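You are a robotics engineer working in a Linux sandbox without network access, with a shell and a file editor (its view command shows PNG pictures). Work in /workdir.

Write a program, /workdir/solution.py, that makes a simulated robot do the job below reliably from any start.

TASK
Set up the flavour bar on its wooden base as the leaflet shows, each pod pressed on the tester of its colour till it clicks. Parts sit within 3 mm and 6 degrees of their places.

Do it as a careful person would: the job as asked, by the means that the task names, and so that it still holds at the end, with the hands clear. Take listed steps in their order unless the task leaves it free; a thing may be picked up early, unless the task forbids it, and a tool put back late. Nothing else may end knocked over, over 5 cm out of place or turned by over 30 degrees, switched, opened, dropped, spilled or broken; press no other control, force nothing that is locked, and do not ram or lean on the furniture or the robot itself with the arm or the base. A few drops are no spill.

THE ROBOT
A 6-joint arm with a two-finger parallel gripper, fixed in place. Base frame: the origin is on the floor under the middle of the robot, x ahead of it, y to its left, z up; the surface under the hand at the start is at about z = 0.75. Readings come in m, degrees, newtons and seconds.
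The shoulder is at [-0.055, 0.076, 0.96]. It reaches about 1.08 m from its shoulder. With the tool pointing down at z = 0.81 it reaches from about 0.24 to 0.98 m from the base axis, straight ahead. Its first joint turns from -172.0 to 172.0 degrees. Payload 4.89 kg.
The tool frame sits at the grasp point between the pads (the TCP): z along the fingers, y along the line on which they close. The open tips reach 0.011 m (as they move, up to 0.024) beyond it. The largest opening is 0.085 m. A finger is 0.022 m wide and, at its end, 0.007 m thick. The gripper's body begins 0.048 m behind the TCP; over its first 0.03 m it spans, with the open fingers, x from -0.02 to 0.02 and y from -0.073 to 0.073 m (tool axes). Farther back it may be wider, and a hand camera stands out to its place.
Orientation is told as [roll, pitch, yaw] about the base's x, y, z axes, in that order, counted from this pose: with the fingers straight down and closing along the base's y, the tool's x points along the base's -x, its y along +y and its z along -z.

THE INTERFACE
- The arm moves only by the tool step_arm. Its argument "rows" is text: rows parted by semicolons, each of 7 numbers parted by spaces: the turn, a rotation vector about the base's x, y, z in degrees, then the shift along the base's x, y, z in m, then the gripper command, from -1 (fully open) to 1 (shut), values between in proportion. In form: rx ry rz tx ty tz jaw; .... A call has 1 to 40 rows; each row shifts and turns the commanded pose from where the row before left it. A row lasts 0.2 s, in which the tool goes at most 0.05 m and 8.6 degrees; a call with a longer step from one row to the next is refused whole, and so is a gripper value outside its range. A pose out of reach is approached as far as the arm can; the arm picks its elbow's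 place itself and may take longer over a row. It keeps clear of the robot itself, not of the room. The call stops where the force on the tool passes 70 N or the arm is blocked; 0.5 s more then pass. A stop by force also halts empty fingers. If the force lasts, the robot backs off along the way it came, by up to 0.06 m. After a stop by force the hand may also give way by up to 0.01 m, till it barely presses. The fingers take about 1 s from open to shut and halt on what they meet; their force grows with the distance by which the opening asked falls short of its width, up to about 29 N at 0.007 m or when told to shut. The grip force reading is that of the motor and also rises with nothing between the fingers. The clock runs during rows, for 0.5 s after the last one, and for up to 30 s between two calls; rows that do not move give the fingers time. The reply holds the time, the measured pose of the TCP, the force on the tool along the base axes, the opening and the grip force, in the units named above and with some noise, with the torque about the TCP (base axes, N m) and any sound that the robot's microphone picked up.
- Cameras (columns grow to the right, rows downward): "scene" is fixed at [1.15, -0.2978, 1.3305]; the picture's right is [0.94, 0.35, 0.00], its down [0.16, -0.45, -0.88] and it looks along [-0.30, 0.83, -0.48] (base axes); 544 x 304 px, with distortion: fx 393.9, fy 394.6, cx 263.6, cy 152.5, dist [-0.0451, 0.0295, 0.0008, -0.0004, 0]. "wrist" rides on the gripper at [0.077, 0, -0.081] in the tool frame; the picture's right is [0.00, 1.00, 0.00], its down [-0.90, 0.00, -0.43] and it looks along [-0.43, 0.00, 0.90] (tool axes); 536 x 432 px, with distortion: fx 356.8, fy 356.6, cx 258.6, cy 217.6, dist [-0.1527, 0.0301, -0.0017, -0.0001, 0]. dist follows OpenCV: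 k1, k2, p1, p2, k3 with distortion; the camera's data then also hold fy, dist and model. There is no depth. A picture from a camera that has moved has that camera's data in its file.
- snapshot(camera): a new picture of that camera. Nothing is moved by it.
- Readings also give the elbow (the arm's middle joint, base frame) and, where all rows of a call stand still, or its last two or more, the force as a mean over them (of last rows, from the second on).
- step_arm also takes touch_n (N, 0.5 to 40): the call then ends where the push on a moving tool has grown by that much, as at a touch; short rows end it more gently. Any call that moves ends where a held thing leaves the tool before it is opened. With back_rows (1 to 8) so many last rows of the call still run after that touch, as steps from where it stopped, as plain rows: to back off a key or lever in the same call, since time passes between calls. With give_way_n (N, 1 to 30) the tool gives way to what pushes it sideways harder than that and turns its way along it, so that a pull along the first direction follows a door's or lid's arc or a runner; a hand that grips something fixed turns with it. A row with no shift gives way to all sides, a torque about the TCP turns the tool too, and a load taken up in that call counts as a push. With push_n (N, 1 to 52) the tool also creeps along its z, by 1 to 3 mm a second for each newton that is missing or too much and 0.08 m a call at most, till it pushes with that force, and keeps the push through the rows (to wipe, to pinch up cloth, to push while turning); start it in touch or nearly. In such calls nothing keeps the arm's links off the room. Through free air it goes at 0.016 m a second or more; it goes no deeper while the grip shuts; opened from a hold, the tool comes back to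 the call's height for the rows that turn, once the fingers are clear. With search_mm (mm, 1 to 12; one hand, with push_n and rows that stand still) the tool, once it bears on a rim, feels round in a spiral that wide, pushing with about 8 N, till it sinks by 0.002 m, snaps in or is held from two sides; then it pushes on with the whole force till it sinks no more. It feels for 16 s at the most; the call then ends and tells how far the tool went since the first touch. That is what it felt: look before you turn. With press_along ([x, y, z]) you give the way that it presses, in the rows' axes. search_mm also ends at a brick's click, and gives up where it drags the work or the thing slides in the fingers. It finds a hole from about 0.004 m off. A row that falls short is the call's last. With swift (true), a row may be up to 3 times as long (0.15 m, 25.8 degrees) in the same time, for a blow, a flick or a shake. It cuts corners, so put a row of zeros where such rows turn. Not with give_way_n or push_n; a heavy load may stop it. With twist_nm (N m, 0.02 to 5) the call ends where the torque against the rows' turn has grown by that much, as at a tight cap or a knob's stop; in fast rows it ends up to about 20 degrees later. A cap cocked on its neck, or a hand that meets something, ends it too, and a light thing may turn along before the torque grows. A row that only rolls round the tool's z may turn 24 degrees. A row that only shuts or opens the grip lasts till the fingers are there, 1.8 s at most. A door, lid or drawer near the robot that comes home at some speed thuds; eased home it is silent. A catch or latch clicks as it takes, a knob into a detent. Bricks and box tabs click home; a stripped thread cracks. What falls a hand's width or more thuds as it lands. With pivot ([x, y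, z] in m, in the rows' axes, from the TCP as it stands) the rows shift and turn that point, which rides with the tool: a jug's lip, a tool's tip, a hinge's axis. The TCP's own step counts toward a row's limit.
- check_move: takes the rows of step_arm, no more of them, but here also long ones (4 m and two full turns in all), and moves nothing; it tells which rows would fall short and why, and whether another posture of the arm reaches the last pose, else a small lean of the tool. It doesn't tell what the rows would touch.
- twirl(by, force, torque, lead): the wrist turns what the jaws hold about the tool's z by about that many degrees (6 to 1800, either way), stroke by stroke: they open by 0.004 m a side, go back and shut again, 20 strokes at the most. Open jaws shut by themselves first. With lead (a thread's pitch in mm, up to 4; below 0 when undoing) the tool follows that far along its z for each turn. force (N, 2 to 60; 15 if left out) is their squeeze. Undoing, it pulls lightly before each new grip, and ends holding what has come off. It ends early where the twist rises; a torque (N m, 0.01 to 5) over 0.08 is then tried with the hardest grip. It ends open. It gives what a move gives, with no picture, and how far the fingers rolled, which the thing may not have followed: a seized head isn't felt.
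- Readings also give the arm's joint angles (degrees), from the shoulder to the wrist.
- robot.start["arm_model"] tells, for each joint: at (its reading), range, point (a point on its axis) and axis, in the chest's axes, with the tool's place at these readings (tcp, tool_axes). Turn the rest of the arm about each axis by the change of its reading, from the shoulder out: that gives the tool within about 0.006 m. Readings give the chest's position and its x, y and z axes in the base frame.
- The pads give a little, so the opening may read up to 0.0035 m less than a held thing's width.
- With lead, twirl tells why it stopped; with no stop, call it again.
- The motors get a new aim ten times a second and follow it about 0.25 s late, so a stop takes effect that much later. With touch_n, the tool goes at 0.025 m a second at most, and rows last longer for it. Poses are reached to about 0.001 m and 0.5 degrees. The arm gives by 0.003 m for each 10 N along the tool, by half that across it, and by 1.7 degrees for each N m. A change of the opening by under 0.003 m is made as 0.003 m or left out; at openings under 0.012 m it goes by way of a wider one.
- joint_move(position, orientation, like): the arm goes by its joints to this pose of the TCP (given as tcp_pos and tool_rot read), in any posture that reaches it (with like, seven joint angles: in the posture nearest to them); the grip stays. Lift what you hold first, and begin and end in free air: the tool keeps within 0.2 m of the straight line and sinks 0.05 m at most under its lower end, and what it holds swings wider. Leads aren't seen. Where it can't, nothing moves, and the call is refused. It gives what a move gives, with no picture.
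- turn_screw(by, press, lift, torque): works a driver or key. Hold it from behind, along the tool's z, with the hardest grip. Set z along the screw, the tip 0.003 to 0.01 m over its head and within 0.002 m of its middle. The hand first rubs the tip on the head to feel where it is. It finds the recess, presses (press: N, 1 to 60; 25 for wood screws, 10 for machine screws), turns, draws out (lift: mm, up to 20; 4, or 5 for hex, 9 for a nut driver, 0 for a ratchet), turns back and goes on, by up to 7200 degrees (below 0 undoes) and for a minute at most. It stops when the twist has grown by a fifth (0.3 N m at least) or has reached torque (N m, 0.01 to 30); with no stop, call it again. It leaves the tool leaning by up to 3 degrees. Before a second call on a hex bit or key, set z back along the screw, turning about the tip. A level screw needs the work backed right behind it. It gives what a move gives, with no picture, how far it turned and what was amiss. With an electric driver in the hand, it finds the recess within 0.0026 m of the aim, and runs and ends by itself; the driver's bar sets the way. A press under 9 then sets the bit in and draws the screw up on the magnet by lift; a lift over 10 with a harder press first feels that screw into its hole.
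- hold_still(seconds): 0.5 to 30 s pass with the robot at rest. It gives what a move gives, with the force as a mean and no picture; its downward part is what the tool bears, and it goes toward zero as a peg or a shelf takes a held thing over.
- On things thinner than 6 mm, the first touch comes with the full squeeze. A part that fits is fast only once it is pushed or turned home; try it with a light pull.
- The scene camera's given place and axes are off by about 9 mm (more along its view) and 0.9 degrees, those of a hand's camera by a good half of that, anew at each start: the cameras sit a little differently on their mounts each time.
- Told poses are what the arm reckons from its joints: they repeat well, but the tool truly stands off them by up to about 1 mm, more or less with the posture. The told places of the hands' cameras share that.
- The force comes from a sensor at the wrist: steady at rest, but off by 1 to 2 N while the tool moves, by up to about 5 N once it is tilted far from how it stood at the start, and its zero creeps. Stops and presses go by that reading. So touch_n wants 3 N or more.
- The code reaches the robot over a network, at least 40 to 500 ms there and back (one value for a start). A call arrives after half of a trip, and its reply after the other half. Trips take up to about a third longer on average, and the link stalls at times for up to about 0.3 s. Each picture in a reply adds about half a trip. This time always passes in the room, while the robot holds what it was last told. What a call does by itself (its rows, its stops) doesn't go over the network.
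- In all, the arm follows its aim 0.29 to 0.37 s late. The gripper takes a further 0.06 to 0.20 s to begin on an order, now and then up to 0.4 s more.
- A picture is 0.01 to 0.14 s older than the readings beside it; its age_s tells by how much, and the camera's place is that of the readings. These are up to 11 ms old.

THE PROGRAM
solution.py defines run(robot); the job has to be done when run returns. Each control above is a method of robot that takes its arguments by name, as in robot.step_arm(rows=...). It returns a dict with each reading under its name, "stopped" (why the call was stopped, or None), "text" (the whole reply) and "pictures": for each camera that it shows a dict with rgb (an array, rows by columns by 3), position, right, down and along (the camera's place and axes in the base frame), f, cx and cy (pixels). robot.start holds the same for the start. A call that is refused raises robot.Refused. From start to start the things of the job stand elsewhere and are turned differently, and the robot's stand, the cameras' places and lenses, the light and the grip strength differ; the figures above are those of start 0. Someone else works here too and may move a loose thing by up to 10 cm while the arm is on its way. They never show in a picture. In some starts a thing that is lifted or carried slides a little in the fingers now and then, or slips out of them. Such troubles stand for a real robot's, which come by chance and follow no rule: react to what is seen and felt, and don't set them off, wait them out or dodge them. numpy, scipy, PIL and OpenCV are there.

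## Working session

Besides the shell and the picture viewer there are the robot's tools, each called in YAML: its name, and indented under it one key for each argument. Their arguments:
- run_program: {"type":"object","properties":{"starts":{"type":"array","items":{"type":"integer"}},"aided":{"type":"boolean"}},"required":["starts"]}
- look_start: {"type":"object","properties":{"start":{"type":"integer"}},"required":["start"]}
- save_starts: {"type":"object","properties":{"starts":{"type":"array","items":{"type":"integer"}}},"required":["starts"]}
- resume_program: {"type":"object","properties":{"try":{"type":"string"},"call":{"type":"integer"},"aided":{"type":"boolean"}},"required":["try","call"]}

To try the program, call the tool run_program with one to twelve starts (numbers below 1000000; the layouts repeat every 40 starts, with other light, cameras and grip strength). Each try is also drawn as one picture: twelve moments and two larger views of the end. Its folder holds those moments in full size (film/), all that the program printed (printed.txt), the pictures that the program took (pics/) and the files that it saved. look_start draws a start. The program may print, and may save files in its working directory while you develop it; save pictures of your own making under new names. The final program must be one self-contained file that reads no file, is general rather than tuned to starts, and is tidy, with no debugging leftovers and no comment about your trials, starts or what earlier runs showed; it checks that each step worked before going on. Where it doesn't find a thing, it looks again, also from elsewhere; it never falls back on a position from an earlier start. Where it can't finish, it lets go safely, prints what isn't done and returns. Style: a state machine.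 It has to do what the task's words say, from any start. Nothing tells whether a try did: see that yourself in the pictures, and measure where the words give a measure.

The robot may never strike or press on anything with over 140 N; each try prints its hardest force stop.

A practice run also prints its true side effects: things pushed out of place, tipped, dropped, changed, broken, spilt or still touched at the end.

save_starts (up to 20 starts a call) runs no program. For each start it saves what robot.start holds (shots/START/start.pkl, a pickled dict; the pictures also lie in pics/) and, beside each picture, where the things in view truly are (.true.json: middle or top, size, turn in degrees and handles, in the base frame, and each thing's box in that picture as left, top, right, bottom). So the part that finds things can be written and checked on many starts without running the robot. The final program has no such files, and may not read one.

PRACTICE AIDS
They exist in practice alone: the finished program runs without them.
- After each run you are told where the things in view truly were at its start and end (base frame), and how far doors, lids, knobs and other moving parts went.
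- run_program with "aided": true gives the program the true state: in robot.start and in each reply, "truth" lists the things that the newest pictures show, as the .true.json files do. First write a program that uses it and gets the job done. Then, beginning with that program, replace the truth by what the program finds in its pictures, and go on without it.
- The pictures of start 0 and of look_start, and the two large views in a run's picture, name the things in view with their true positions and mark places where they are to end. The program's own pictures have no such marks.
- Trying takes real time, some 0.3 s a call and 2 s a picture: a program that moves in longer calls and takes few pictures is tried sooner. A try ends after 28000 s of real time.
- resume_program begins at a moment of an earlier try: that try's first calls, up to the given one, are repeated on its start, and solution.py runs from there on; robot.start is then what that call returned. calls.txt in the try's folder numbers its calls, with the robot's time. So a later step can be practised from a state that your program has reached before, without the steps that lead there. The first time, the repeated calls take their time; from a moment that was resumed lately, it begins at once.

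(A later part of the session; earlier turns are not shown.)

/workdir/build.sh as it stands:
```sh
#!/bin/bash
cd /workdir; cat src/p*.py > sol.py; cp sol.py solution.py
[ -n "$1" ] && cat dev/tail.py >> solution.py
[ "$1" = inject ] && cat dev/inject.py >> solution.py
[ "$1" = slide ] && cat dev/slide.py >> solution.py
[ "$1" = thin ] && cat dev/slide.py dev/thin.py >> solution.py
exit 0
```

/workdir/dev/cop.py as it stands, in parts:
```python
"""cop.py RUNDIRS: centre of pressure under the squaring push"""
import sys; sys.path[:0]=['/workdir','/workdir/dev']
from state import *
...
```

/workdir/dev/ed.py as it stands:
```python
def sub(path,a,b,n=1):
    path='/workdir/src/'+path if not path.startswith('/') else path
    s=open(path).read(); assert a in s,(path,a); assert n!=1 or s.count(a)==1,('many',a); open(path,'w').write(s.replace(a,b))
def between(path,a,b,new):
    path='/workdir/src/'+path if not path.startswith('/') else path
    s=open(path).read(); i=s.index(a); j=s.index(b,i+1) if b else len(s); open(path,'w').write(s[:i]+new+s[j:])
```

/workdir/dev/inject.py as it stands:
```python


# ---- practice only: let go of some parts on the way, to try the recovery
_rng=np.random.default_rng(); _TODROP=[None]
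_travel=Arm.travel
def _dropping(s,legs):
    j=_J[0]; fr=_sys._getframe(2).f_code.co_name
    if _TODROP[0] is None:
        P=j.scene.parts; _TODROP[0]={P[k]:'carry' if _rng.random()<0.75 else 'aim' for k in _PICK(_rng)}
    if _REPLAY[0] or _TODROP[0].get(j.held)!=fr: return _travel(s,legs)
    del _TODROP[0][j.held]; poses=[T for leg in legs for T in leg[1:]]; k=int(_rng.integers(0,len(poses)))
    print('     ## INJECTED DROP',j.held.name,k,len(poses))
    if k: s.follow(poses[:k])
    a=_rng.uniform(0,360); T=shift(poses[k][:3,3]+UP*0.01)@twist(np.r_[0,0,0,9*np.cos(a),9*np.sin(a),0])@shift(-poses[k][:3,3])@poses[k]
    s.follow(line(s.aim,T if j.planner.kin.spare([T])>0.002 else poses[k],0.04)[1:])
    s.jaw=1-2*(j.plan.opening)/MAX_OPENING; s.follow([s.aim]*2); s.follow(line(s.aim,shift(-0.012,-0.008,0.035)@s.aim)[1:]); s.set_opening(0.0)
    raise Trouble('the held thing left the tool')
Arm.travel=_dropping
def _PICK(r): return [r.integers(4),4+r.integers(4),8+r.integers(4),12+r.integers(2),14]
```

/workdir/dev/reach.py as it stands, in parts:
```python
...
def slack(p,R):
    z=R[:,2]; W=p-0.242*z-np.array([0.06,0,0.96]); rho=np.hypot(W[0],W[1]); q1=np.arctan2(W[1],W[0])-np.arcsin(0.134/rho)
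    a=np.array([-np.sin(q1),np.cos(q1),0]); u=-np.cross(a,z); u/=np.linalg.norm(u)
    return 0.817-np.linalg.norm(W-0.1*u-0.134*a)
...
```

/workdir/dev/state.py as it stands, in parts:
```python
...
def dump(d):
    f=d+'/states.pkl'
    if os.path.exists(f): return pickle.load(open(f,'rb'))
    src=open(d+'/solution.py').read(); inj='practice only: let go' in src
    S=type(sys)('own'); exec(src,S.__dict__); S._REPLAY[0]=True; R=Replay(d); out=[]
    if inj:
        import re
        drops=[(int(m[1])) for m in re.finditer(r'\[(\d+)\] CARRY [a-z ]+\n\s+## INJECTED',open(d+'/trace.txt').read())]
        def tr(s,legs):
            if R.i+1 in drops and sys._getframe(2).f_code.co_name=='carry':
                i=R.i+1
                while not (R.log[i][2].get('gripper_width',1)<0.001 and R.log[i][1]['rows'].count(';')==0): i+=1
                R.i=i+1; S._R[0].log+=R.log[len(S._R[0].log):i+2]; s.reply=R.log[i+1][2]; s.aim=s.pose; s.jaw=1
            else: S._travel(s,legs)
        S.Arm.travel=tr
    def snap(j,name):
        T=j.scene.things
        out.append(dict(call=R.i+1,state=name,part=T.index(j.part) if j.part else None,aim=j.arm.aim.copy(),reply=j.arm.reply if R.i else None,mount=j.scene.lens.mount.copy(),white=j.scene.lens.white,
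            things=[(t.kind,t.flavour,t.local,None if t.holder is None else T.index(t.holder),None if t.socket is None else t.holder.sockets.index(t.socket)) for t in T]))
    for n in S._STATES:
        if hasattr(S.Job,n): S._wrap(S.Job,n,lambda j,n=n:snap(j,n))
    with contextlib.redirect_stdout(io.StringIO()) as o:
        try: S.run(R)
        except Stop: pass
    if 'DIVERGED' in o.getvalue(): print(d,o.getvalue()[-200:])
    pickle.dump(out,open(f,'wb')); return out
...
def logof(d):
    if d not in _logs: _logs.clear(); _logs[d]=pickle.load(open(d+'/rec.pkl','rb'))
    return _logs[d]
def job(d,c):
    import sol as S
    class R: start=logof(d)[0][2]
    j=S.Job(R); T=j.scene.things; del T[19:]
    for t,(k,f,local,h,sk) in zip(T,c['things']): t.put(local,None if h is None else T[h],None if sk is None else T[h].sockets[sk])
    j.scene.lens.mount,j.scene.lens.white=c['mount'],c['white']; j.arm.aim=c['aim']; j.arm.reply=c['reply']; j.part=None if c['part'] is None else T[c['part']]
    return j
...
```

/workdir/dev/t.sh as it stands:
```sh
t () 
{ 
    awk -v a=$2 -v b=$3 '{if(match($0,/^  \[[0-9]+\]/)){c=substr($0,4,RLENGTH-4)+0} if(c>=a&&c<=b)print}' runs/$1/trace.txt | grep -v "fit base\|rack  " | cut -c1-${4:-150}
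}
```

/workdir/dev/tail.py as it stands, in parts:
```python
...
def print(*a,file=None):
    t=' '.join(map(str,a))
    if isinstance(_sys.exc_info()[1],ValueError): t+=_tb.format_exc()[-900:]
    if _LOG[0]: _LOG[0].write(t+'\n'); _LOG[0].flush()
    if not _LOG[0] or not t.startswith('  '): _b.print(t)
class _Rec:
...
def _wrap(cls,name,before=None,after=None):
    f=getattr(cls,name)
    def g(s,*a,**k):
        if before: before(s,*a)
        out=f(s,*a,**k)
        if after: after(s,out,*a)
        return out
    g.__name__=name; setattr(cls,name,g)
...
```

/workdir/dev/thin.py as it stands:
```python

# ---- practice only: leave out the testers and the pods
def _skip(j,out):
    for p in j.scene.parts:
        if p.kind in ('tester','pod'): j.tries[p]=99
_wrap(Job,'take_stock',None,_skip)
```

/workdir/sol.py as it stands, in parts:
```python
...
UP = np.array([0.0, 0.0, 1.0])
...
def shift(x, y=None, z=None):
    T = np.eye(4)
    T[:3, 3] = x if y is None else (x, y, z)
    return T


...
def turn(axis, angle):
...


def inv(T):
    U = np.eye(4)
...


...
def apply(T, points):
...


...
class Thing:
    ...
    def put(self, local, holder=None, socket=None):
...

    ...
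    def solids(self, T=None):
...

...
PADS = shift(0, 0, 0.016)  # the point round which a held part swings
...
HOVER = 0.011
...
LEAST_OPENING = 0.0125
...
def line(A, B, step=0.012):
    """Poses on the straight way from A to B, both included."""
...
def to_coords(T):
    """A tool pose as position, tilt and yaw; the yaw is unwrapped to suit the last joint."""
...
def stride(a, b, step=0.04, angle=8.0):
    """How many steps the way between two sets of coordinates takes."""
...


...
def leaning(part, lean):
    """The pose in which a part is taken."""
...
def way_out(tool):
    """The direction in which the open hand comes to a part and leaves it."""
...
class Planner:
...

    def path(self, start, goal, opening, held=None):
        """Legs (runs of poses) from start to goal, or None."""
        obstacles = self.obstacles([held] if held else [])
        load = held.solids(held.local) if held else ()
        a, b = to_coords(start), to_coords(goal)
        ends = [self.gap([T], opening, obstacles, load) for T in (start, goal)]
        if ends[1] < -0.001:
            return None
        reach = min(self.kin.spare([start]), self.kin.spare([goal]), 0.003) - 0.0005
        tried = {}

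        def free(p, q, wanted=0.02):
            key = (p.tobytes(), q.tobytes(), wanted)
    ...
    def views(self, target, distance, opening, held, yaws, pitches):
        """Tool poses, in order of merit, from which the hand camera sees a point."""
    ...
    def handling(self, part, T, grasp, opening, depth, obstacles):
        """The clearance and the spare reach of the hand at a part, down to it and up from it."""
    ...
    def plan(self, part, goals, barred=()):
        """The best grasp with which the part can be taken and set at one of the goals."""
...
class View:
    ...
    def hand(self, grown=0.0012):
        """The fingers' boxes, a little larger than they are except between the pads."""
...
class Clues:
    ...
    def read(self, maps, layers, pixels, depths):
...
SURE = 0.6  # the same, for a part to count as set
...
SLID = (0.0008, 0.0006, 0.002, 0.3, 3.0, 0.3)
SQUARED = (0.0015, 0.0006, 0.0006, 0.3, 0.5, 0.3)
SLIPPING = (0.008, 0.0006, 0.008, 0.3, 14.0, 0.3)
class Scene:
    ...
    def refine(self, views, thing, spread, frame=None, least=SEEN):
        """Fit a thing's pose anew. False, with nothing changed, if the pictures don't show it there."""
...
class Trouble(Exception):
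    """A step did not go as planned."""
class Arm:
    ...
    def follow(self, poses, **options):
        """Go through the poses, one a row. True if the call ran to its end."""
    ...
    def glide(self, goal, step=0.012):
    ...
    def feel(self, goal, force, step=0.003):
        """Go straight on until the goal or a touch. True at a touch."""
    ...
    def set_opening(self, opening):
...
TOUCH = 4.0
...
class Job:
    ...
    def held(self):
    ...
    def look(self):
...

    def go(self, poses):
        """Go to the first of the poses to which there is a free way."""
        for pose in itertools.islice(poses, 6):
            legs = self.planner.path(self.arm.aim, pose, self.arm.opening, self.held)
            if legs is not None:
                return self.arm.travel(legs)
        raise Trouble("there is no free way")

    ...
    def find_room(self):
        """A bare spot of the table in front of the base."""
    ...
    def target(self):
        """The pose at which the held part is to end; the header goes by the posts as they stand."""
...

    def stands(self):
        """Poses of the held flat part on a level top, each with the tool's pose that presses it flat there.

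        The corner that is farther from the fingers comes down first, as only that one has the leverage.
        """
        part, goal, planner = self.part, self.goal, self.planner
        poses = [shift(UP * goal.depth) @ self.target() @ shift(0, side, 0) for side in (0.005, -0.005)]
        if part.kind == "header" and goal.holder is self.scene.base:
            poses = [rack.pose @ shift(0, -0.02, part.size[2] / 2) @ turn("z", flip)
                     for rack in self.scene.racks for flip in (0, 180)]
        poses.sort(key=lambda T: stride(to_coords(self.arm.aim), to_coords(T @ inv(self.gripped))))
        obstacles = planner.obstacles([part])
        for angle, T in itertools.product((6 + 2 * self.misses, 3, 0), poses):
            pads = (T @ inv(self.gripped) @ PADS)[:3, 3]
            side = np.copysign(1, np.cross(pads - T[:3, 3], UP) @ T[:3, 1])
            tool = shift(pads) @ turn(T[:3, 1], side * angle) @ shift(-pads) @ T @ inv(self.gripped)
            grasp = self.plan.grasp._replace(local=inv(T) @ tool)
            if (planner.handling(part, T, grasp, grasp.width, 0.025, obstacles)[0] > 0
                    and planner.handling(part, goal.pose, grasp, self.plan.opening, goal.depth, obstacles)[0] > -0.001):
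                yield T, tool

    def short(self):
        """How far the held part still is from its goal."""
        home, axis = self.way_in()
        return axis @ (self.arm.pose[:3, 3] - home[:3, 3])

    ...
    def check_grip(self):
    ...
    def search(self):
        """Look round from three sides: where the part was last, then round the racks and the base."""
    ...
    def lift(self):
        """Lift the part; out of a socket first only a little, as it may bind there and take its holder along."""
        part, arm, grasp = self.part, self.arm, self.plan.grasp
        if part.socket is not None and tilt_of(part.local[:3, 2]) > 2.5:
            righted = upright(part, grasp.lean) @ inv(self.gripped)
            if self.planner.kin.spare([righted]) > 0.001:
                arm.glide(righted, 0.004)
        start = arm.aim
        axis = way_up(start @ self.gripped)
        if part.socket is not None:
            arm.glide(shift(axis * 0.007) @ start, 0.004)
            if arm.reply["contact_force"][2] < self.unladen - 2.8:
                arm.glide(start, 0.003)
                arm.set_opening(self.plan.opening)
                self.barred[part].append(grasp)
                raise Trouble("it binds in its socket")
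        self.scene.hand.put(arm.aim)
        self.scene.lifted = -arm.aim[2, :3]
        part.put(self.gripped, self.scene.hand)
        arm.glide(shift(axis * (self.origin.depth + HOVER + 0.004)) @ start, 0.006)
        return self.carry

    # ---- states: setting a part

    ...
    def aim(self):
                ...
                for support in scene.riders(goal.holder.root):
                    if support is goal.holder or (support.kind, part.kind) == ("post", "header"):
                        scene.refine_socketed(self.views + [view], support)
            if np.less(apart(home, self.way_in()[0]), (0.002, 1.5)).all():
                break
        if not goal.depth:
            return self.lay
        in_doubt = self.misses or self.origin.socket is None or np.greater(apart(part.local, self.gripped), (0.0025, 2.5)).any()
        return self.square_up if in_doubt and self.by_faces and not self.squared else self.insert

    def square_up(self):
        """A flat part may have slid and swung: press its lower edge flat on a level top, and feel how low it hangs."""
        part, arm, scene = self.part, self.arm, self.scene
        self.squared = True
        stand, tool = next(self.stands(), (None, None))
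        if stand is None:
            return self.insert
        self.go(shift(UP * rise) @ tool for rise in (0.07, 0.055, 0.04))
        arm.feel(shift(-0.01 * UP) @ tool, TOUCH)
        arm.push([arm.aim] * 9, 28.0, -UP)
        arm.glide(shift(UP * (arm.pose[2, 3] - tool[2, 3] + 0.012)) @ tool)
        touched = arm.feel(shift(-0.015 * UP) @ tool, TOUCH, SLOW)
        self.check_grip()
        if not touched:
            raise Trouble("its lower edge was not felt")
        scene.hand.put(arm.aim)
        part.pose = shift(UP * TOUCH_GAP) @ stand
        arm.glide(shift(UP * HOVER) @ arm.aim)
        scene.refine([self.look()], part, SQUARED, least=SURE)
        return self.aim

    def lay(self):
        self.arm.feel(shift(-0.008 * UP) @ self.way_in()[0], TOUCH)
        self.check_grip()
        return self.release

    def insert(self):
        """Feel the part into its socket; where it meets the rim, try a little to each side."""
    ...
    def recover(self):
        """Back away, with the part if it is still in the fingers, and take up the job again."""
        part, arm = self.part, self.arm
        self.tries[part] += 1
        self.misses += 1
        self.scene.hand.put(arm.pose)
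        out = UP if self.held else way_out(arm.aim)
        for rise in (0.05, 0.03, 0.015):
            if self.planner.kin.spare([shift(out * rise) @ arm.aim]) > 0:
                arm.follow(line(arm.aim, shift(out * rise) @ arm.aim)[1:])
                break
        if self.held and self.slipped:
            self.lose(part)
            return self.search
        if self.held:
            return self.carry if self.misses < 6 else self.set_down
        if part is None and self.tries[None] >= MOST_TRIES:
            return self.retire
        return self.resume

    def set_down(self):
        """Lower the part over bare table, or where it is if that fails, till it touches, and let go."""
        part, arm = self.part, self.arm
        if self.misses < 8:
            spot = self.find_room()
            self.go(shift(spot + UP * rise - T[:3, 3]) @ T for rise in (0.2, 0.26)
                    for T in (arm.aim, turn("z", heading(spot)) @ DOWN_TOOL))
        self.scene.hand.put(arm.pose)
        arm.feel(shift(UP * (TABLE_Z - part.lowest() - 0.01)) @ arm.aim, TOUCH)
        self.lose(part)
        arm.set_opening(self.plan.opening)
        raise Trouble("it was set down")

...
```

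```bash
cd /workdir; export OMP_NUM_THREADS=1; cat > /tmp/e.py <<'E'
import sys; sys.path.insert(0,'dev')
from ed import *
between('p6_job.py','    def square_up(self):','    def lay(self):','''    def square_up(self):
        """A flat part may have slid and swung: let it settle on its edge between the fingers, and take it anew."""
        part, arm, scene = self.part, self.arm, self.scene
        self.squared = True
        stand = self.stand()
        if stand is None:
            return self.insert
        tool = stand @ self.plan.grasp.local
        self.rise(0.045)
        self.go((shift(UP * rise) @ tool for rise in (0.06, 0.045, 0.034)), slack=0.015)
        touched = arm.feel(shift(-0.01 * UP) @ tool, 2 * TOUCH)
        self.check_grip()
        if not touched or arm.pose[2, 3] > tool[2, 3] + 0.022:
            raise Trouble("it does not come to stand on its edge")
        arm.set_opening(LEAST_OPENING)
        arm.feel(tool, TOUCH)
        arm.set_opening(0.0)
        self.check_grip()
        scene.hand.put(arm.aim)
        part.pose = stand
        arm.glide(shift(UP * HOVER) @ arm.aim)
        scene.refine([self.look()], part, SQUARED, least=SURE)
        self.gripped = part.local
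        return self.aim

''')
between('p6_job.py','    def stands(self):','    def short(self):','''    def stand(self):
        """The nearest pose of the held flat part on a level top: beside its slot, or else on a rack."""
        part, goal, grasp = self.part, self.goal, self.plan.grasp
        poses = [shift(UP * goal.depth) @ self.target() @ shift(0, side, 0) for side in (0.008, -0.008)]
        if part.kind == "header" and goal.holder is self.scene.base:
            poses = [rack.pose @ shift(0, -0.02, part.size[2] / 2) @ turn("z", flip)
                     for rack in self.scene.racks for flip in (0, 180)]
        obstacles = self.planner.obstacles([part])
        poses = [T for T in poses if self.planner.handling(part, T, grasp, LEAST_OPENING, 0.02, obstacles)[0] > 0]
        return min(poses, key=lambda T: stride(to_coords(self.arm.aim), to_coords(T @ grasp.local)), default=None)

''')
sub('p6_job.py','''    def go(self, poses):
        """Go to the first of the poses to which there is a free way."""
        for pose in itertools.islice(poses, 6):
            legs = self.planner.path(self.arm.aim, pose, self.arm.opening, self.held)
''','''    def rise(self, most, way=UP):
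        """Back straight out, as far as the arm reaches, to be clear before any move to the side."""
        for share in (1.0, 0.6, 0.3):
            out = shift(way * most * share) @ self.arm.aim
            if self.planner.kin.spare([out]) > 0.0005:
                return self.arm.follow(line(self.arm.aim, out)[1:])

    def go(self, poses, slack=0.0):
        """Go to the first of the poses to which there is a free way; the held part may hang off by slack."""
        load = [(T, half + slack * np.array([1, 0, 1])) for T, half in self.held.solids(self.held.local)] if self.held else []
        for pose in itertools.islice(poses, 6):
            legs = self.planner.path(self.arm.aim, pose, self.arm.opening, self.held, load)
''')
sub('p2_plan.py','''    def path(self, start, goal, opening, held=None):
        """Legs (runs of poses) from start to goal, or None."""
        obstacles = self.obstacles([held] if held else [])
        load = held.solids(held.local) if held else ()
''','''    def path(self, start, goal, opening, held=None, slack=0.0):
        """Legs (runs of poses) from start to goal, or None. The held part may hang off by slack."""
        obstacles = self.obstacles([held] if held else [])
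        load = [(T, half + (slack, 0, slack)) for T, half in held.solids(held.local)] if held else ()
''')
sub('p6_job.py','''        """Go to the first of the poses to which there is a free way; the held part may hang off by slack."""
        load = [(T, half + slack * np.array([1, 0, 1])) for T, half in self.held.solids(self.held.local)] if self.held else []
''','''        """Go to the first of the poses to which there is a free way."""
''')
sub('p6_job.py','self.held, load)','self.held, slack)')
sub('p6_job.py','''        out = UP if self.held else way_out(arm.aim)
        for rise in (0.05, 0.03, 0.015):
            if self.planner.kin.spare([shift(out * rise) @ arm.aim]) > 0:
                arm.follow(line(arm.aim, shift(out * rise) @ arm.aim)[1:])
                break
''','''        self.rise(0.05, UP if self.held else way_out(arm.aim))
''')
sub('p6_job.py','''        if self.misses < 8:
            spot = self.find_room()''','''        if self.misses < 8:
            self.rise(0.08)
            spot = self.find_room()''')
sub('p6_job.py','''        arm.glide(shift(axis * (self.origin.depth + HOVER + 0.004)) @ start, 0.006)
        return self.carry''','''        arm.glide(shift(axis * (self.origin.depth + HOVER + 0.004)) @ start, 0.006)
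        if part.kind == "header":  # if it swings, its far end dips
            self.rise(0.015)
        return self.carry''')
sub('p4_scene.py','SQUARED = (0.0015, 0.0006, 0.0006, 0.3, 0.5, 0.3)','SQUARED = (0.002, 0.0006, 0.0004, 0.3, 0.3, 0.3)')
E
python3 /tmp/e.py; cat > dev/slide.py <<'E'


# ---- practice only: parts are taken higher and more turned than the program believes, as after a slide
_rng=np.random.default_rng(); _SL={}
def _before(j):
    p=j.part; g=j.plan.grasp
    if p in _SL or p.socket is None or _rng.random()>(1 if p.thin else 0.25): return
    d,a=_rng.uniform(2,13)/1e3*(0.4 if p.kind=='pod' else 1),_rng.choice([-4,4])
    for d,a in ((d,a),(d,-a),(d/2,a),(d/2,-a),(d/2,0)):
        local=shift(UP*d)@g.local@PADS@turn('y',a)@inv(PADS); h=g._replace(local=local)
        gap,spare=j.planner.handling(p,leaning(p,g.lean),h,j.plan.opening,p.socket.depth,j.planner.obstacles([p]))
        if gap>0.0005:
            print('     ## INJECTED SLIDE',p.name,round(d*1e3),a); _SL[p]=j.plan; j.plan=j.plan._replace(grasp=h); return
def _after(j,out):
    p=j.part
    if j.held and _SL.get(p) is not None:
        j.plan,_SL[p]=_SL[p],None; j.gripped=p.local=inv(j.plan.grasp.local)
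_wrap(Job,'grasp',_before)
_wrap(Job,'lift',None,_after)
E
cat > dev/sq.py <<'E'
"""sq.py RUNDIRS: truth of the held flat part at the look after squaring, against the belief"""
import sys; sys.path[:0]=['/workdir','/workdir/dev']
from state import *
import sol as S,re
np.set_printoptions(suppress=True,precision=1,linewidth=200)
for d in sys.argv[1:]:
    st=dump(d); log=logof(d); L=open(d+'/trace.txt').read()
    for a,b in zip(st,st[1:]):
        if a['state']!='square_up': continue
        if b['state']!='aim': print(d[-7:],a['call'],'->',b['state']); continue
        j=job(d,b); i=b['call']-1; p=j.part; j.scene.hand.put(views(j,d,i,1)[0].tool)
        t=[t for t in log[i][2]['truth'] if t['name'] in(p.name,p.name+' board')]
        m=re.search(r'\[%d\] SQUARE_UP.*?left (\S+).*?fit [a-z ]+ (\S+ n\d+ \[ ?\S+).*?(?:RELEASE|RECOVER|SQUARE_UP|SET_DOWN)'%a['call'],L,re.S)
        print(d[-7:],a['call'],p.name[:9],'tilt',t and t[0]['tilt'],'err',t and S.apply(S.inv(p.pose),t[0]['centre'])*1e3,'| high %.0f'%(float(m[1])-10),m[2],'| probes',re.findall(r'True left \S+ short (\S+)',m[0].split('INSERT')[-1])[:5],m[0][-7:])
E
./build.sh thin; python3 -c "import solution"; git -C /workdir status 2>/dev/null | head -1
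```

```text
(no output)
```

```bash
cd /workdir; python3 - <<'E'
s=open('dev/slide.py').read()
s=s.replace("    if p in _SL or p.socket is None","    if p in _SL: _SL[p]=None\n    if p in _SL or p.socket is None")
open('dev/slide.py','w').write(s)
E
./build.sh thin; python3 -c "import solution"
```

```text
(no output)
```

run_program:
  starts: [0,21,25,31,50,3,36]
  aided: true

```text
start 0: the program ran to its end; ended at 354 s after 215 calls; force stops 0; side effects: none; picture: runs/025_start0/film.png
truly, at the start (base frame, m): flavour bar base middle [0.723, 0.481, 0.764], turned 30.0 degrees; tobacco plate middle [0.897, 0.281, 0.78], turned -48.0 degrees; tobacco tester middle [0.57, 0.706, 0.796], turned -45.0 degrees; menthol plate middle [0.836, 0.349, 0.78], turned -48.0 degrees; menthol tester middle [0.635, 0.641, 0.796], turned -45.0 degrees; vanilla plate middle [0.928, 0.247, 0.78], turned -48.0 degrees; vanilla tester middle [0.537, 0.738, 0.796], turned -45.0 degrees; cherry plate middle [0.866, 0.315, 0.78], turned -48.0 degrees; cherry tester middle [0.602, 0.673, 0.796], turned -45.0 degrees; grooved post middle [0.89, 0.366, 0.834], turned -48.0 degrees; grooved post middle [0.95, 0.299, 0.834], turned -48.0 degrees; header board middle [0.963, 0.372, 0.788], turned -48.0 degrees; tobacco pod middle [0.639, 0.577, 0.759], turned 42.0 degrees; menthol pod middle [0.587, 0.539, 0.758], turned -79.0 degrees; vanilla pod middle [0.523, 0.658, 0.781], turned -45.0 degrees; cherry pod middle [0.647, 0.703, 0.759], turned -39.0 degrees
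truly, at the end (base frame, m): flavour bar base middle [0.723, 0.481, 0.764], turned 30.0 degrees; tobacco plate middle [0.675, 0.407, 0.784], turned 30.0 degrees; tobacco tester middle [0.57, 0.706, 0.796], turned -45.0 degrees; menthol plate middle [0.72, 0.433, 0.785], turned 30.0 degrees; menthol tester middle [0.635, 0.641, 0.796], turned -45.0 degrees; vanilla plate middle [0.765, 0.46, 0.786], turned 31.0 degrees; vanilla tester middle [0.537, 0.738, 0.796], turned -45.0 degrees; cherry plate middle [0.81, 0.486, 0.787], turned 30.0 degrees; cherry tester middle [0.602, 0.673, 0.796], turned -45.0 degrees; grooved post middle [0.778, 0.558, 0.836], turned 30.0 degrees; grooved post middle [0.626, 0.469, 0.833], turned -150.0 degrees; header board middle [0.701, 0.513, 0.902], turned 30.0 degrees; tobacco pod middle [0.639, 0.577, 0.759], turned 42.0 degrees; menthol pod middle [0.587, 0.539, 0.758], turned -79.0 degrees; vanilla pod middle [0.523, 0.658, 0.781], turned -45.0 degrees; cherry pod middle [0.647, 0.703, 0.759], turned -39.0 degrees
Not done: tobacco tester, menthol tester, vanilla tester, cherry tester, tobacco pod, menthol pod, vanilla pod, cherry pod
calls 216 pics 57 cpu 19 clock 353.5

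start 21: the program ran to its end; ended at 483 s after 293 calls; force stops 0; side effects: none; picture: runs/025_start21/film.png
truly, at the start (base frame, m): flavour bar base middle [0.789, 0.469, 0.765], turned 130.0 degrees; tobacco plate middle [0.923, 0.228, 0.78], turned -49.0 degrees; tobacco tester middle [0.605, 0.671, 0.796], turned -45.0 degrees; menthol plate middle [0.863, 0.297, 0.78], turned -49.0 degrees; menthol tester middle [0.67, 0.606, 0.796], turned -45.0 degrees; vanilla plate middle [0.954, 0.194, 0.78], turned -49.0 degrees; vanilla tester middle [0.572, 0.703, 0.796], turned -45.0 degrees; cherry plate middle [0.893, 0.263, 0.78], turned -49.0 degrees; cherry tester middle [0.638, 0.638, 0.796], turned -45.0 degrees; grooved post middle [0.917, 0.313, 0.834], turned -49.0 degrees; grooved post middle [0.976, 0.245, 0.834], turned -49.0 degrees; header board middle [0.991, 0.318, 0.788], turned -49.0 degrees; tobacco pod middle [0.531, 0.589, 0.756], turned 45.0 degrees; menthol pod middle [0.594, 0.521, 0.756], turned -120.0 degrees; vanilla pod middle [0.558, 0.623, 0.781], turned -45.0 degrees; cherry pod middle [0.473, 0.636, 0.756], turned 103.0 degrees
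truly, at the end (base frame, m): flavour bar base middle [0.789, 0.469, 0.765], turned 130.0 degrees; tobacco plate middle [0.87, 0.434, 0.787], turned -50.0 degrees; tobacco tester middle [0.605, 0.671, 0.796], turned -45.0 degrees; menthol plate middle [0.837, 0.474, 0.787], turned 130.0 degrees; menthol tester middle [0.67, 0.606, 0.796], turned -45.0 degrees; vanilla plate middle [0.803, 0.515, 0.787], turned 130.0 degrees; vanilla tester middle [0.572, 0.703, 0.796], turned -45.0 degrees; cherry plate middle [0.77, 0.555, 0.787], turned 130.0 degrees; cherry tester middle [0.638, 0.638, 0.796], turned -45.0 degrees; grooved post middle [0.704, 0.512, 0.835], turned -51.0 degrees; grooved post middle [0.817, 0.377, 0.835], turned -50.0 degrees; header board middle [0.76, 0.444, 0.903], turned 130.0 degrees; tobacco pod middle [0.531, 0.589, 0.756], turned 45.0 degrees; menthol pod middle [0.594, 0.521, 0.756], turned -120.0 degrees; vanilla pod middle [0.558, 0.623, 0.781], turned -45.0 degrees; cherry pod middle [0.473, 0.636, 0.756], turned 103.0 degrees
cherry plate: it does not go in
Not done: tobacco tester, menthol tester, vanilla tester, cherry tester, tobacco pod, menthol pod, vanilla pod, cherry pod
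calls 294 pics 62 cpu 21 clock 482.4

start 25: the program ran to its end; ended at 498 s after 257 calls; force stops 0; side effects: none; picture: runs/025_start25/film.png
truly, at the start (base frame, m): flavour bar base middle [0.781, 0.483, 0.765], turned -161.0 degrees; tobacco plate middle [0.928, 0.235, 0.78], turned -45.0 degrees; tobacco tester middle [0.605, 0.671, 0.796], turned -45.0 degrees; menthol plate middle [0.863, 0.3, 0.78], turned -45.0 degrees; menthol tester middle [0.67, 0.606, 0.796], turned -45.0 degrees; vanilla plate middle [0.96, 0.203, 0.78], turned -45.0 degrees; vanilla tester middle [0.572, 0.703, 0.796], turned -45.0 degrees; cherry plate middle [0.895, 0.268, 0.78], turned -45.0 degrees; cherry tester middle [0.638, 0.638, 0.796], turned -45.0 degrees; grooved post middle [0.916, 0.319, 0.834], turned -45.0 degrees; grooved post middle [0.979, 0.256, 0.834], turned -45.0 degrees; header board middle [0.989, 0.329, 0.788], turned -45.0 degrees; tobacco pod middle [0.628, 0.508, 0.759], turned 115.0 degrees; menthol pod middle [0.59, 0.591, 0.781], turned -45.0 degrees; vanilla pod middle [0.558, 0.623, 0.781], turned -45.0 degrees; cherry pod middle [0.527, 0.579, 0.756], turned 168.0 degrees
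truly, at the end (base frame, m): flavour bar base middle [0.781, 0.483, 0.765], turned -161.0 degrees; tobacco plate middle [0.841, 0.547, 0.787], turned 19.0 degrees; tobacco tester middle [0.605, 0.671, 0.796], turned -45.0 degrees; menthol plate middle [0.792, 0.529, 0.787], turned -161.0 degrees; menthol tester middle [0.67, 0.606, 0.796], turned -45.0 degrees; vanilla plate middle [0.743, 0.513, 0.787], turned -161.0 degrees; vanilla tester middle [0.572, 0.703, 0.796], turned -45.0 degrees; cherry plate middle [0.694, 0.496, 0.787], turned -161.0 degrees; cherry tester middle [0.638, 0.638, 0.796], turned -45.0 degrees; grooved post middle [0.71, 0.419, 0.835], turned 19.0 degrees; grooved post middle [0.877, 0.476, 0.835], turned 19.0 degrees; header board middle [0.792, 0.447, 0.903], turned 19.0 degrees; tobacco pod middle [0.628, 0.508, 0.759], turned 115.0 degrees; menthol pod middle [0.59, 0.591, 0.781], turned -45.0 degrees; vanilla pod middle [0.558, 0.623, 0.781], turned -45.0 degrees; cherry pod middle [0.527, 0.579, 0.756], turned 168.0 degrees
tobacco plate: it binds in its socket
tobacco plate: it binds in its socket
menthol plate: a pose was out of reach
Not done: tobacco tester, menthol tester, vanilla tester, cherry tester, tobacco pod, menthol pod, vanilla pod, cherry pod
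calls 258 pics 67 cpu 24 clock 497.1

start 31: the program ran to its end; ended at 434 s after 219 calls; force stops 0; side effects: none; picture: runs/025_start31/film.png
truly, at the start (base frame, m): flavour bar base middle [0.759, 0.37, 0.764], turned -127.0 degrees; tobacco plate middle [0.928, 0.235, 0.78], turned -45.0 degrees; tobacco tester middle [0.605, 0.671, 0.796], turned -45.0 degrees; menthol plate middle [0.863, 0.3, 0.78], turned -45.0 degrees; menthol tester middle [0.67, 0.606, 0.796], turned -45.0 degrees; vanilla plate middle [0.96, 0.203, 0.78], turned -45.0 degrees; vanilla tester middle [0.572, 0.703, 0.796], turned -45.0 degrees; cherry plate middle [0.895, 0.268, 0.78], turned -45.0 degrees; cherry tester middle [0.638, 0.638, 0.796], turned -45.0 degrees; grooved post middle [0.916, 0.319, 0.834], turned -45.0 degrees; grooved post middle [0.979, 0.256, 0.834], turned -45.0 degrees; header board middle [0.989, 0.329, 0.788], turned -45.0 degrees; tobacco pod middle [0.633, 0.512, 0.759], turned 136.0 degrees; menthol pod middle [0.59, 0.591, 0.781], turned -45.0 degrees; vanilla pod middle [0.558, 0.623, 0.781], turned -45.0 degrees; cherry pod middle [0.492, 0.615, 0.756], turned 90.0 degrees
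truly, at the end (base frame, m): flavour bar base middle [0.758, 0.37, 0.764], turned -127.0 degrees; tobacco plate middle [0.774, 0.456, 0.787], turned -127.0 degrees; tobacco tester middle [0.605, 0.671, 0.796], turned -45.0 degrees; menthol plate middle [0.742, 0.414, 0.786], turned -127.0 degrees; menthol tester middle [0.67, 0.606, 0.796], turned -45.0 degrees; vanilla plate middle [0.711, 0.373, 0.785], turned -128.0 degrees; vanilla tester middle [0.572, 0.703, 0.796], turned -45.0 degrees; cherry plate middle [0.679, 0.332, 0.784], turned -127.0 degrees; cherry tester middle [0.638, 0.638, 0.796], turned -45.0 degrees; grooved post middle [0.734, 0.276, 0.833], turned -127.0 degrees; grooved post middle [0.842, 0.416, 0.835], turned -127.0 degrees; header board middle [0.788, 0.345, 0.902], turned 53.0 degrees; tobacco pod middle [0.633, 0.512, 0.759], turned 136.0 degrees; menthol pod middle [0.59, 0.591, 0.781], turned -45.0 degrees; vanilla pod middle [0.558, 0.623, 0.781], turned -45.0 degrees; cherry pod middle [0.492, 0.615, 0.756], turned 90.0 degrees
Not done: tobacco tester, menthol tester, vanilla tester, cherry tester, tobacco pod, menthol pod, vanilla pod, cherry pod
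calls 220 pics 57 cpu 19 clock 433.5

start 50: the program ran to its end; ended at 446 s after 229 calls; force stops 0; side effects: none; picture: runs/025_start50/film.png
truly, at the start (base frame, m): flavour bar base middle [0.72, 0.344, 0.764], turned -76.0 degrees; tobacco plate middle [0.928, 0.164, 0.78], turned -45.0 degrees; tobacco tester middle [0.605, 0.6, 0.796], turned -45.0 degrees; menthol plate middle [0.863, 0.229, 0.78], turned -45.0 degrees; menthol tester middle [0.67, 0.535, 0.796], turned -45.0 degrees; vanilla plate middle [0.96, 0.132, 0.78], turned -45.0 degrees; vanilla tester middle [0.573, 0.632, 0.796], turned -45.0 degrees; cherry plate middle [0.895, 0.197, 0.78], turned -45.0 degrees; cherry tester middle [0.638, 0.567, 0.796], turned -45.0 degrees; grooved post middle [0.916, 0.249, 0.834], turned -45.0 degrees; grooved post middle [0.979, 0.185, 0.834], turned -45.0 degrees; header board middle [0.989, 0.258, 0.788], turned -45.0 degrees; tobacco pod middle [0.623, 0.487, 0.781], turned -45.0 degrees; menthol pod middle [0.534, 0.507, 0.756], turned 140.0 degrees; vanilla pod middle [0.558, 0.552, 0.781], turned -45.0 degrees; cherry pod middle [0.729, 0.551, 0.759], turned 26.0 degrees
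truly, at the end (base frame, m): flavour bar base middle [0.72, 0.344, 0.764], turned -76.0 degrees; tobacco plate middle [0.663, 0.41, 0.787], turned -76.0 degrees; tobacco tester middle [0.605, 0.6, 0.796], turned -45.0 degrees; menthol plate middle [0.675, 0.36, 0.786], turned -76.0 degrees; menthol tester middle [0.67, 0.535, 0.796], turned -45.0 degrees; vanilla plate middle [0.687, 0.309, 0.785], turned -76.0 degrees; vanilla tester middle [0.573, 0.632, 0.796], turned -45.0 degrees; cherry plate middle [0.7, 0.259, 0.785], turned -76.0 degrees; cherry tester middle [0.638, 0.567, 0.796], turned -45.0 degrees; grooved post middle [0.778, 0.267, 0.833], turned -76.0 degrees; grooved post middle [0.736, 0.437, 0.836], turned -76.0 degrees; header board middle [0.757, 0.351, 0.902], turned -76.0 degrees; tobacco pod middle [0.623, 0.487, 0.781], turned -45.0 degrees; menthol pod middle [0.534, 0.507, 0.756], turned 140.0 degrees; vanilla pod middle [0.558, 0.552, 0.781], turned -45.0 degrees; cherry pod middle [0.729, 0.551, 0.759], turned 26.0 degrees
cherry plate: stopped in row 5: the held thing left the tool; the commanded pose is now the measured one
Not done: tobacco tester, menthol tester, vanilla tester, cherry tester, tobacco pod, menthol pod, vanilla pod, cherry pod
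calls 230 pics 62 cpu 36 clock 445.6

start 3: the program ran to its end; ended at 659 s after 324 calls; force stops 0; side effects: none; picture: runs/025_start3/film.png
truly, at the start (base frame, m): flavour bar base middle [0.725, 0.488, 0.765], turned 139.0 degrees; tobacco plate middle [0.868, 0.24, 0.78], turned -39.0 degrees; tobacco tester middle [0.535, 0.67, 0.796], turned -45.0 degrees; menthol plate middle [0.796, 0.298, 0.78], turned -39.0 degrees; menthol tester middle [0.6, 0.605, 0.796], turned -45.0 degrees; vanilla plate middle [0.903, 0.211, 0.78], turned -39.0 degrees; vanilla tester middle [0.502, 0.703, 0.796], turned -45.0 degrees; cherry plate middle [0.832, 0.269, 0.78], turned -39.0 degrees; cherry tester middle [0.567, 0.638, 0.796], turned -45.0 degrees; grooved post middle [0.847, 0.323, 0.834], turned -39.0 degrees; grooved post middle [0.917, 0.266, 0.834], turned -39.0 degrees; header board middle [0.919, 0.34, 0.788], turned -39.0 degrees; tobacco pod middle [0.577, 0.501, 0.759], turned -123.0 degrees; menthol pod middle [0.518, 0.526, 0.756], turned -158.0 degrees; vanilla pod middle [0.487, 0.623, 0.781], turned -45.0 degrees; cherry pod middle [0.405, 0.638, 0.756], turned 13.0 degrees
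truly, at the end (base frame, m): flavour bar base middle [0.725, 0.488, 0.765], turned 139.0 degrees; tobacco plate middle [0.81, 0.467, 0.787], turned 139.0 degrees; tobacco tester middle [0.535, 0.67, 0.796], turned -45.0 degrees; menthol plate middle [0.771, 0.501, 0.787], turned 139.0 degrees; menthol tester middle [0.6, 0.605, 0.796], turned -45.0 degrees; vanilla plate middle [0.731, 0.536, 0.787], turned 139.0 degrees; vanilla tester middle [0.502, 0.703, 0.796], turned -45.0 degrees; cherry plate middle [0.693, 0.569, 0.787], turned 138.0 degrees; cherry tester middle [0.567, 0.638, 0.796], turned -45.0 degrees; grooved post middle [0.634, 0.517, 0.835], turned -41.0 degrees; grooved post middle [0.766, 0.402, 0.835], turned -41.0 degrees; header board middle [0.7, 0.459, 0.903], turned 138.0 degrees; tobacco pod middle [0.577, 0.501, 0.759], turned -123.0 degrees; menthol pod middle [0.518, 0.526, 0.756], turned -158.0 degrees; vanilla pod middle [0.487, 0.623, 0.781], turned -45.0 degrees; cherry pod middle [0.405, 0.638, 0.756], turned 13.0 degrees
post: stopped in row 5: the held thing left the tool; the commanded pose is now the measured one
Not done: tobacco tester, menthol tester, vanilla tester, cherry tester, tobacco pod, menthol pod, vanilla pod, cherry pod
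calls 325 pics 66 cpu 55 clock 657.9

start 36: the program ran to its end; ended at 381 s after 228 calls; force stops 0; side effects: none; picture: runs/025_start36/film.png
truly, at the start (base frame, m): flavour bar base middle [0.663, 0.478, 0.764], turned -140.0 degrees; tobacco plate middle [0.892, 0.27, 0.78], turned -45.0 degrees; tobacco tester middle [0.57, 0.706, 0.796], turned -45.0 degrees; menthol plate middle [0.827, 0.335, 0.78], turned -45.0 degrees; menthol tester middle [0.635, 0.641, 0.796], turned -45.0 degrees; vanilla plate middle [0.925, 0.238, 0.78], turned -45.0 degrees; vanilla tester middle [0.537, 0.738, 0.796], turned -45.0 degrees; cherry plate middle [0.86, 0.303, 0.78], turned -45.0 degrees; cherry tester middle [0.602, 0.673, 0.796], turned -45.0 degrees; grooved post middle [0.88, 0.355, 0.834], turned -45.0 degrees; grooved post middle [0.944, 0.291, 0.834], turned -45.0 degrees; header board middle [0.954, 0.365, 0.788], turned -45.0 degrees; tobacco pod middle [0.587, 0.593, 0.781], turned -45.0 degrees; menthol pod middle [0.566, 0.553, 0.756], turned -144.0 degrees; vanilla pod middle [0.522, 0.659, 0.781], turned -45.0 degrees; cherry pod middle [0.437, 0.675, 0.756], turned -167.0 degrees
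truly, at the end (base frame, m): flavour bar base middle [0.663, 0.478, 0.764], turned -140.0 degrees; tobacco plate middle [0.696, 0.559, 0.787], turned -140.0 degrees; tobacco tester middle [0.57, 0.706, 0.796], turned -45.0 degrees; menthol plate middle [0.656, 0.525, 0.786], turned -140.0 degrees; menthol tester middle [0.635, 0.641, 0.796], turned -45.0 degrees; vanilla plate middle [0.617, 0.492, 0.785], turned -140.0 degrees; vanilla tester middle [0.537, 0.738, 0.796], turned -45.0 degrees; cherry plate middle [0.578, 0.457, 0.784], turned -140.0 degrees; cherry tester middle [0.602, 0.673, 0.796], turned -45.0 degrees; grooved post middle [0.62, 0.391, 0.833], turned -140.0 degrees; grooved post middle [0.754, 0.505, 0.835], turned -139.0 degrees; header board middle [0.687, 0.448, 0.902], turned -140.0 degrees; tobacco pod middle [0.587, 0.594, 0.781], turned -45.0 degrees; menthol pod middle [0.566, 0.553, 0.756], turned -144.0 degrees; vanilla pod middle [0.522, 0.659, 0.781], turned -45.0 degrees; cherry pod middle [0.437, 0.675, 0.756], turned -167.0 degrees
Not done: tobacco tester, menthol tester, vanilla tester, cherry tester, tobacco pod, menthol pod, vanilla pod, cherry pod
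calls 229 pics 59 cpu 19 clock 380.4
```

```bash
cd /workdir; export OMP_NUM_THREADS=1; cp sol.py dev/sol_v025.py; python3 dev/sq.py runs/025_* 2>&1 | cut -c1-170; grep -h INJECTED runs/025_*/trace.txt | wc -l
```

```text
_start0 34 tobacco p tilt 1 err [-2.2  0.2  0.7] | high 12 0.98 n35 [-1.6 | probes ['-0.4'] RELEASE
_start0 64 menthol p tilt 1 err [-0.3  0.1 -0.1] | high 12 0.98 n37 [-1.1 | probes ['-0.3'] RELEASE
_start0 115 cherry pl tilt 1 err [-0.8  0.5 -0.7] | high 8 0.84 n47 [ 2.2 | probes ['0.0'] RELEASE
_start0 193 header tilt 0 err [-0.4  0.2 -0.7] | high 6 0.98 n71 [ 1. | probes ['0.6'] RELEASE
start21 32 tobacco p tilt 0 err [ 0.7 -0.2 -1.1] | high 13 0.82 n39 [ 1.4 | probes ['0.1'] RELEASE
start21 65 menthol p tilt 0 err [-0.7 -0.2 -0.3] | high 6 0.66 n17 [-0.1 | probes ['-0.5'] RELEASE
start21 98 vanilla p tilt 0 err [ 0.1 -0.8 -1.1] | high 3 0.70 n49 [ 0.3 | probes ['-0.4'] RELEASE
start21 128 cherry pl tilt 0 err [ 3.9  0.3 -0.5] | high 8 0.04 n47 [ 0.3 | probes ['11.4', '11.2', '11.2', '11.6', '11.5'] RECOVER
start21 177 cherry pl tilt 0 err [ 3.6  0.7 -0.6] | high -1 0.30 n45 [ 0.3 | probes ['10.9', '10.9', '10.8', '10.9', '10.9'] RELEASE
start21 271 header tilt 0 err [ 0.2  0.1 -0.9] | high 8 1.00 n29 [-0. | probes ['0.5'] RELEASE
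start25 79 menthol p tilt 0 err [ 0.6 -1.  -0.2] | high 4 0.78 n45 [-1.8 | probes ['0.3'] RELEASE
start25 128 vanilla p tilt 0 err [1.  0.2 0.2] | high 7 1.00 n14 [ 0.1 | probes ['-0.3'] RELEASE
start25 158 cherry pl tilt 0 err [ 0.3 -0.2 -0.8] | high 11 1.00 n29 [ 3. | probes ['-0.2'] RELEASE
start25 235 header tilt 0 err [ 0.2  0.4 -1.3] | high 16 0.96 n62 [ 3.2 | probes ['-0.5'] RELEASE
_start3 32 tobacco p tilt 0 err [ 3.2 -0.5  0.4] | high 13 0.54 n16 [ 4. | probes ['11.6', '11.3', '11.3', '11.3', '11.5'] RELEASE
_start3 80 menthol p tilt 0 err [-1.9 -0.  -0.1] | high 13 0.56 n30 [-1.3 | probes ['11.9', '-0.0'] RELEASE
_start3 115 vanilla p tilt 0 err [-0.6  0.1 -0.1] | high 4 0.78 n27 [ 3. | probes ['10.6', '11.2', '10.4', '9.7', '11.3'] RELEASE
_start3 169 cherry pl tilt 0 err [ 2.3 -0.2  0.4] | high 6 0.36 n30 [ 3.2 | probes ['11.7', '11.8', '11.7', '11.7', '11.7'] RELEASE
_start3 284 header tilt 0 err [ 2.3  0.1 -0. ] | high 10 0.63 n29 [ 0. | probes ['40.2', '39.7', '39.5', '39.7', '39.4'] RELEASE
start31 32 tobacco p tilt 1 err [ 0.2 -0.5  0.3] | high 11 0.67 n47 [ 1.1 | probes ['10.8', '-1.3'] RELEASE
start31 65 menthol p tilt 1 err [-0.6  0.7  0.1] | high 11 0.86 n43 [-1.3 | probes ['-0.3'] RELEASE
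start31 95 vanilla p tilt 1 err [ 0.  -0.7  0.3] | high 4 0.99 n17 [-0.6 | probes ['-0.4'] RELEASE
start31 125 cherry pl tilt 1 err [-0.5 -0.2  0.2] | high 5 0.98 n35 [ 1.7 | probes ['-0.2'] RELEASE
start31 197 header tilt 0 err [ 0.9 -0.2 -0.5] | high 5 1.00 n29 [ 1.3 | probes ['-0.4'] RELEASE
start36 32 tobacco p tilt 1 err [1.2 1.  0.4] | high 9 0.50 n33 [ 1.1 | probes ['-0.0'] RELEASE
start36 70 menthol p tilt 1 err [0.2 1.1 0.7] | high 7 0.95 n34 [-2.6 | probes ['0.4'] RELEASE
start36 100 vanilla p tilt 1 err [0.4 0.6 1.5] | high 11 1.00 n14 [ 0.7 | probes ['0.2'] RELEASE
start36 132 cherry pl tilt 1 err [1.4 0.5 2.3] | high 9 0.82 n12 [ 0.7 | probes ['-0.7'] RELEASE
start36 206 header tilt 0 err [-1.3 -0.6  0.6] | high 6 0.90 n27 [-0. | probes ['0.7'] RELEASE
start50 32 tobacco p tilt 1 err [-0.5 -0.9 -0.9] | high 12 1.00 n23 [ 2.7 | probes ['0.3'] RELEASE
start50 62 menthol p tilt 1 err [-0.6  0.2  0.1] | high 4 0.90 n35 [ 1.7 | probes ['-0.5'] RELEASE
start50 132 cherry pl tilt 1 err [-0.7  0.1  0.2] | high -1 0.71 n20 [ 0.8 | probes ['0.0'] RELEASE
start50 203 header tilt 0 err [-1.9  0.2  1.1] | high 6 0.88 n70 [-0.6 | probes ['36.9', '3.0', '-1.2'] RELEASE
35
```

```bash
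cd /workdir; . dev/t.sh; t 025_start25 18 100 | grep -v "fit .* plate"; n=$(grep -n "does not go in" runs/025_start21/trace.txt | cut -d: -f1); sed -n "$((n-32)),$((n))p" runs/025_start21/trace.txt | cut -c1-120
```

```text
  [19] CHOOSE_GRASP tobacco plate
       plan cost 3.6 w4 open16 tilt 10/10 lean 0.0 at [-8.4  0.  26.2] goal base flip
  [19] APPROACH tobacco plate
     ## INJECTED SLIDE tobacco plate 12 -4
  [22] GRASP tobacco plate
       feel 5.0 False left 0.5  F [0.8, 0.6, 0.8]
       grip 4.0
  [25] LIFT tobacco plate
tobacco plate: it binds in its socket
  [28] RECOVER tobacco plate
  [29] LOCATE tobacco plate
  [31] CHOOSE_GRASP tobacco plate
       plan cost 3.8 w4 open16 tilt 10/10 lean 2.0 at [-8.4  0.  26.2] goal base flip
  [31] APPROACH tobacco plate
  [34] GRASP tobacco plate
       feel 5.0 False left 0.9  F [0.6, 0.7, 1.1]
       grip 4.0
  [37] LIFT tobacco plate
tobacco plate: it binds in its socket
  [40] RECOVER tobacco plate
  [41] LOCATE tobacco plate
  [43] CHOOSE_GRASP tobacco plate
       plan cost 4.2 w4 open16 tilt 20/20 lean 2.0 at [-1.8  0.  25.1] goal base flip
  [43] APPROACH tobacco plate
  [46] GRASP tobacco plate
       feel 5.0 False left 0.2  F [0.6, 1.2, 0.9]
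       grip 4.0
  [49] LIFT tobacco plate
  [51] CARRY tobacco plate
  [53] AIM tobacco plate
       feel 4.0 False left 0.4 short 23.1 of 12.0 F [-0.2, -0.2, 0.4]
  [56] INSERT tobacco plate
       feel 4.0 True left 6.5 short 0.4 of 12.0 F [-0.3, -0.4, 0.3]
  [58] RELEASE tobacco plate
  [60] CHECK tobacco plate
  [61] JUDGE tobacco plate
  [61] LOCATE menthol plate
  [63] CHOOSE_GRASP menthol plate
       plan cost 2.2 w4 open16 tilt 0/0 lean 0.0 at [-8.9  0.  26.5] goal base 
  [63] APPROACH menthol plate
     ## INJECTED SLIDE menthol plate 3 4
  [66] GRASP menthol plate
       feel 5.0 False left 0.5  F [0.4, 0.5, 1.0]
       grip 4.0
  [69] LIFT menthol plate
  [71] CARRY menthol plate
  [73] AIM menthol plate
     !![73] out of reach, approached as far as the arm can row 2 (row 2: joint 3 at its end (1 is at the shoulder); short by 0.024 m and 1.0 degrees)
menthol plate: a pose was out of reach
  [74] RECOVER menthol plate
  [74] CARRY menthol plate
  [76] AIM menthol plate
       feel 4.0 False left 1.1 short 23.3 of 13.0 F [0.5, 0.6, 1.0]
  [79] SQUARE_UP menthol plate
       feel 8.0 True left 14.1 short 13.8 of 13.0 F [0.3, -0.2, 1.2]
       feel 4.0 False left 1.1 short 9.6 of 13.0 F [0.7, 0.1, 0.8]
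       grip 4.0
  [87] AIM menthol plate
  [89] INSERT menthol plate
       feel 4.0 True left 6.3 short 0.3 of 13.0 F [1.1, 0.0, 0.8]
  [91] RELEASE menthol plate
  [93] LOCATE menthol plate
  [95] CHOOSE_GRASP menthol plate
       plan cost 2.3 w4 open16 tilt 0/0 lean 0.0 at [-8.9  0.  26.5] goal base 
  [95] APPROACH menthol plate
  [98] GRASP menthol plate
       feel 5.0 False left 0.6  F [0.0, 0.3, 0.6]
       grip 4.0
       fit cherry plate   0.13 n43 [-0.1 -0.1 -0.3 -0.  -0.2 -0. ]
       fit cherry plate   0.07 n43 [-0.  -0.1 -0.   0.  -0.1 -0. ]
       fit cherry plate   0.44 n47 [ 1.5  0.1  1.  -0.   2.6  0. ]
       fit base           0.91 n167 [ 0.3  0.  -0.6 -0.   0.   0. ]
  [125] AIM cherry plate
       feel 4.0 False left 0.5 short 22.9 of 12.0 F [-0.6, -1.1, 0.2]
       fit cherry plate   0.43 n47 [ 0.8  0.4  0.1 -0.   0.   0. ]
       fit cherry plate   0.43 n47 [ 0.2  0.3 -0.6  0.  -1.8  0. ]
       fit cherry plate   0.27 n45 [-0.5  0.3 -0.6  0.   0.9  0. ]
       fit cherry plate   0.15 n40 [-0.1  0.1  0.   0.   0.2  0. ]
       fit cherry plate   0.19 n38 [-0.   0.1 -0.3 -0.  -0.4  0. ]
       fit cherry plate   0.44 n47 [ 1.7  0.4 -1.5 -0.   2.4  0. ]
       fit base           0.89 n124 [-0.5  0.1  0.2 -0.   0.  -0. ]
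  [128] SQUARE_UP cherry plate
       feel 8.0 True left 17.7 short 16.4 of 12.0 F [0.2, -1.3, 0.9]
       feel 4.0 False left 1.3 short 8.0 of 12.0 F [-0.1, -1.3, 0.1]
       grip 4.0
       fit cherry plate   0.04 n47 [ 0.3  0.   0.  -0.   0.  -0. ]
  [136] AIM cherry plate
       fit base           0.92 n134 [ 0.3 -0.  -0.  -0.   0.   0. ]
  [138] INSERT cherry plate
       feel 4.0 True left 17.4 short 11.4 of 12.0 F [-0.1, -1.1, 0.7]
       feel 4.0 True left 17.2 short 11.2 of 12.0 F [0.3, -1.7, -0.1]
       feel 4.0 True left 17.2 short 11.2 of 12.0 F [0.3, -1.2, 0.3]
       feel 4.0 True left 17.6 short 11.6 of 12.0 F [0.1, -1.1, 0.6]
       feel 4.0 True left 17.5 short 11.5 of 12.0 F [0.0, -1.4, -0.1]
       feel 4.0 True left 17.4 short 11.4 of 12.0 F [0.0, -1.2, -0.1]
       feel 4.0 True left 17.3 short 11.3 of 12.0 F [0.7, -1.5, 0.3]
       feel 4.0 True left 17.4 short 11.4 of 12.0 F [-0.1, -1.5, 0.1]
       feel 4.0 True left 17.3 short 11.3 of 12.0 F [0.0, -1.3, 0.1]
       feel 4.0 True left 17.3 short 11.2 of 12.0 F [-0.1, -1.7, 0.0]
       feel 4.0 True left 17.2 short 11.2 of 12.0 F [-0.4, -1.3, 0.4]
cherry plate: it does not go in
```

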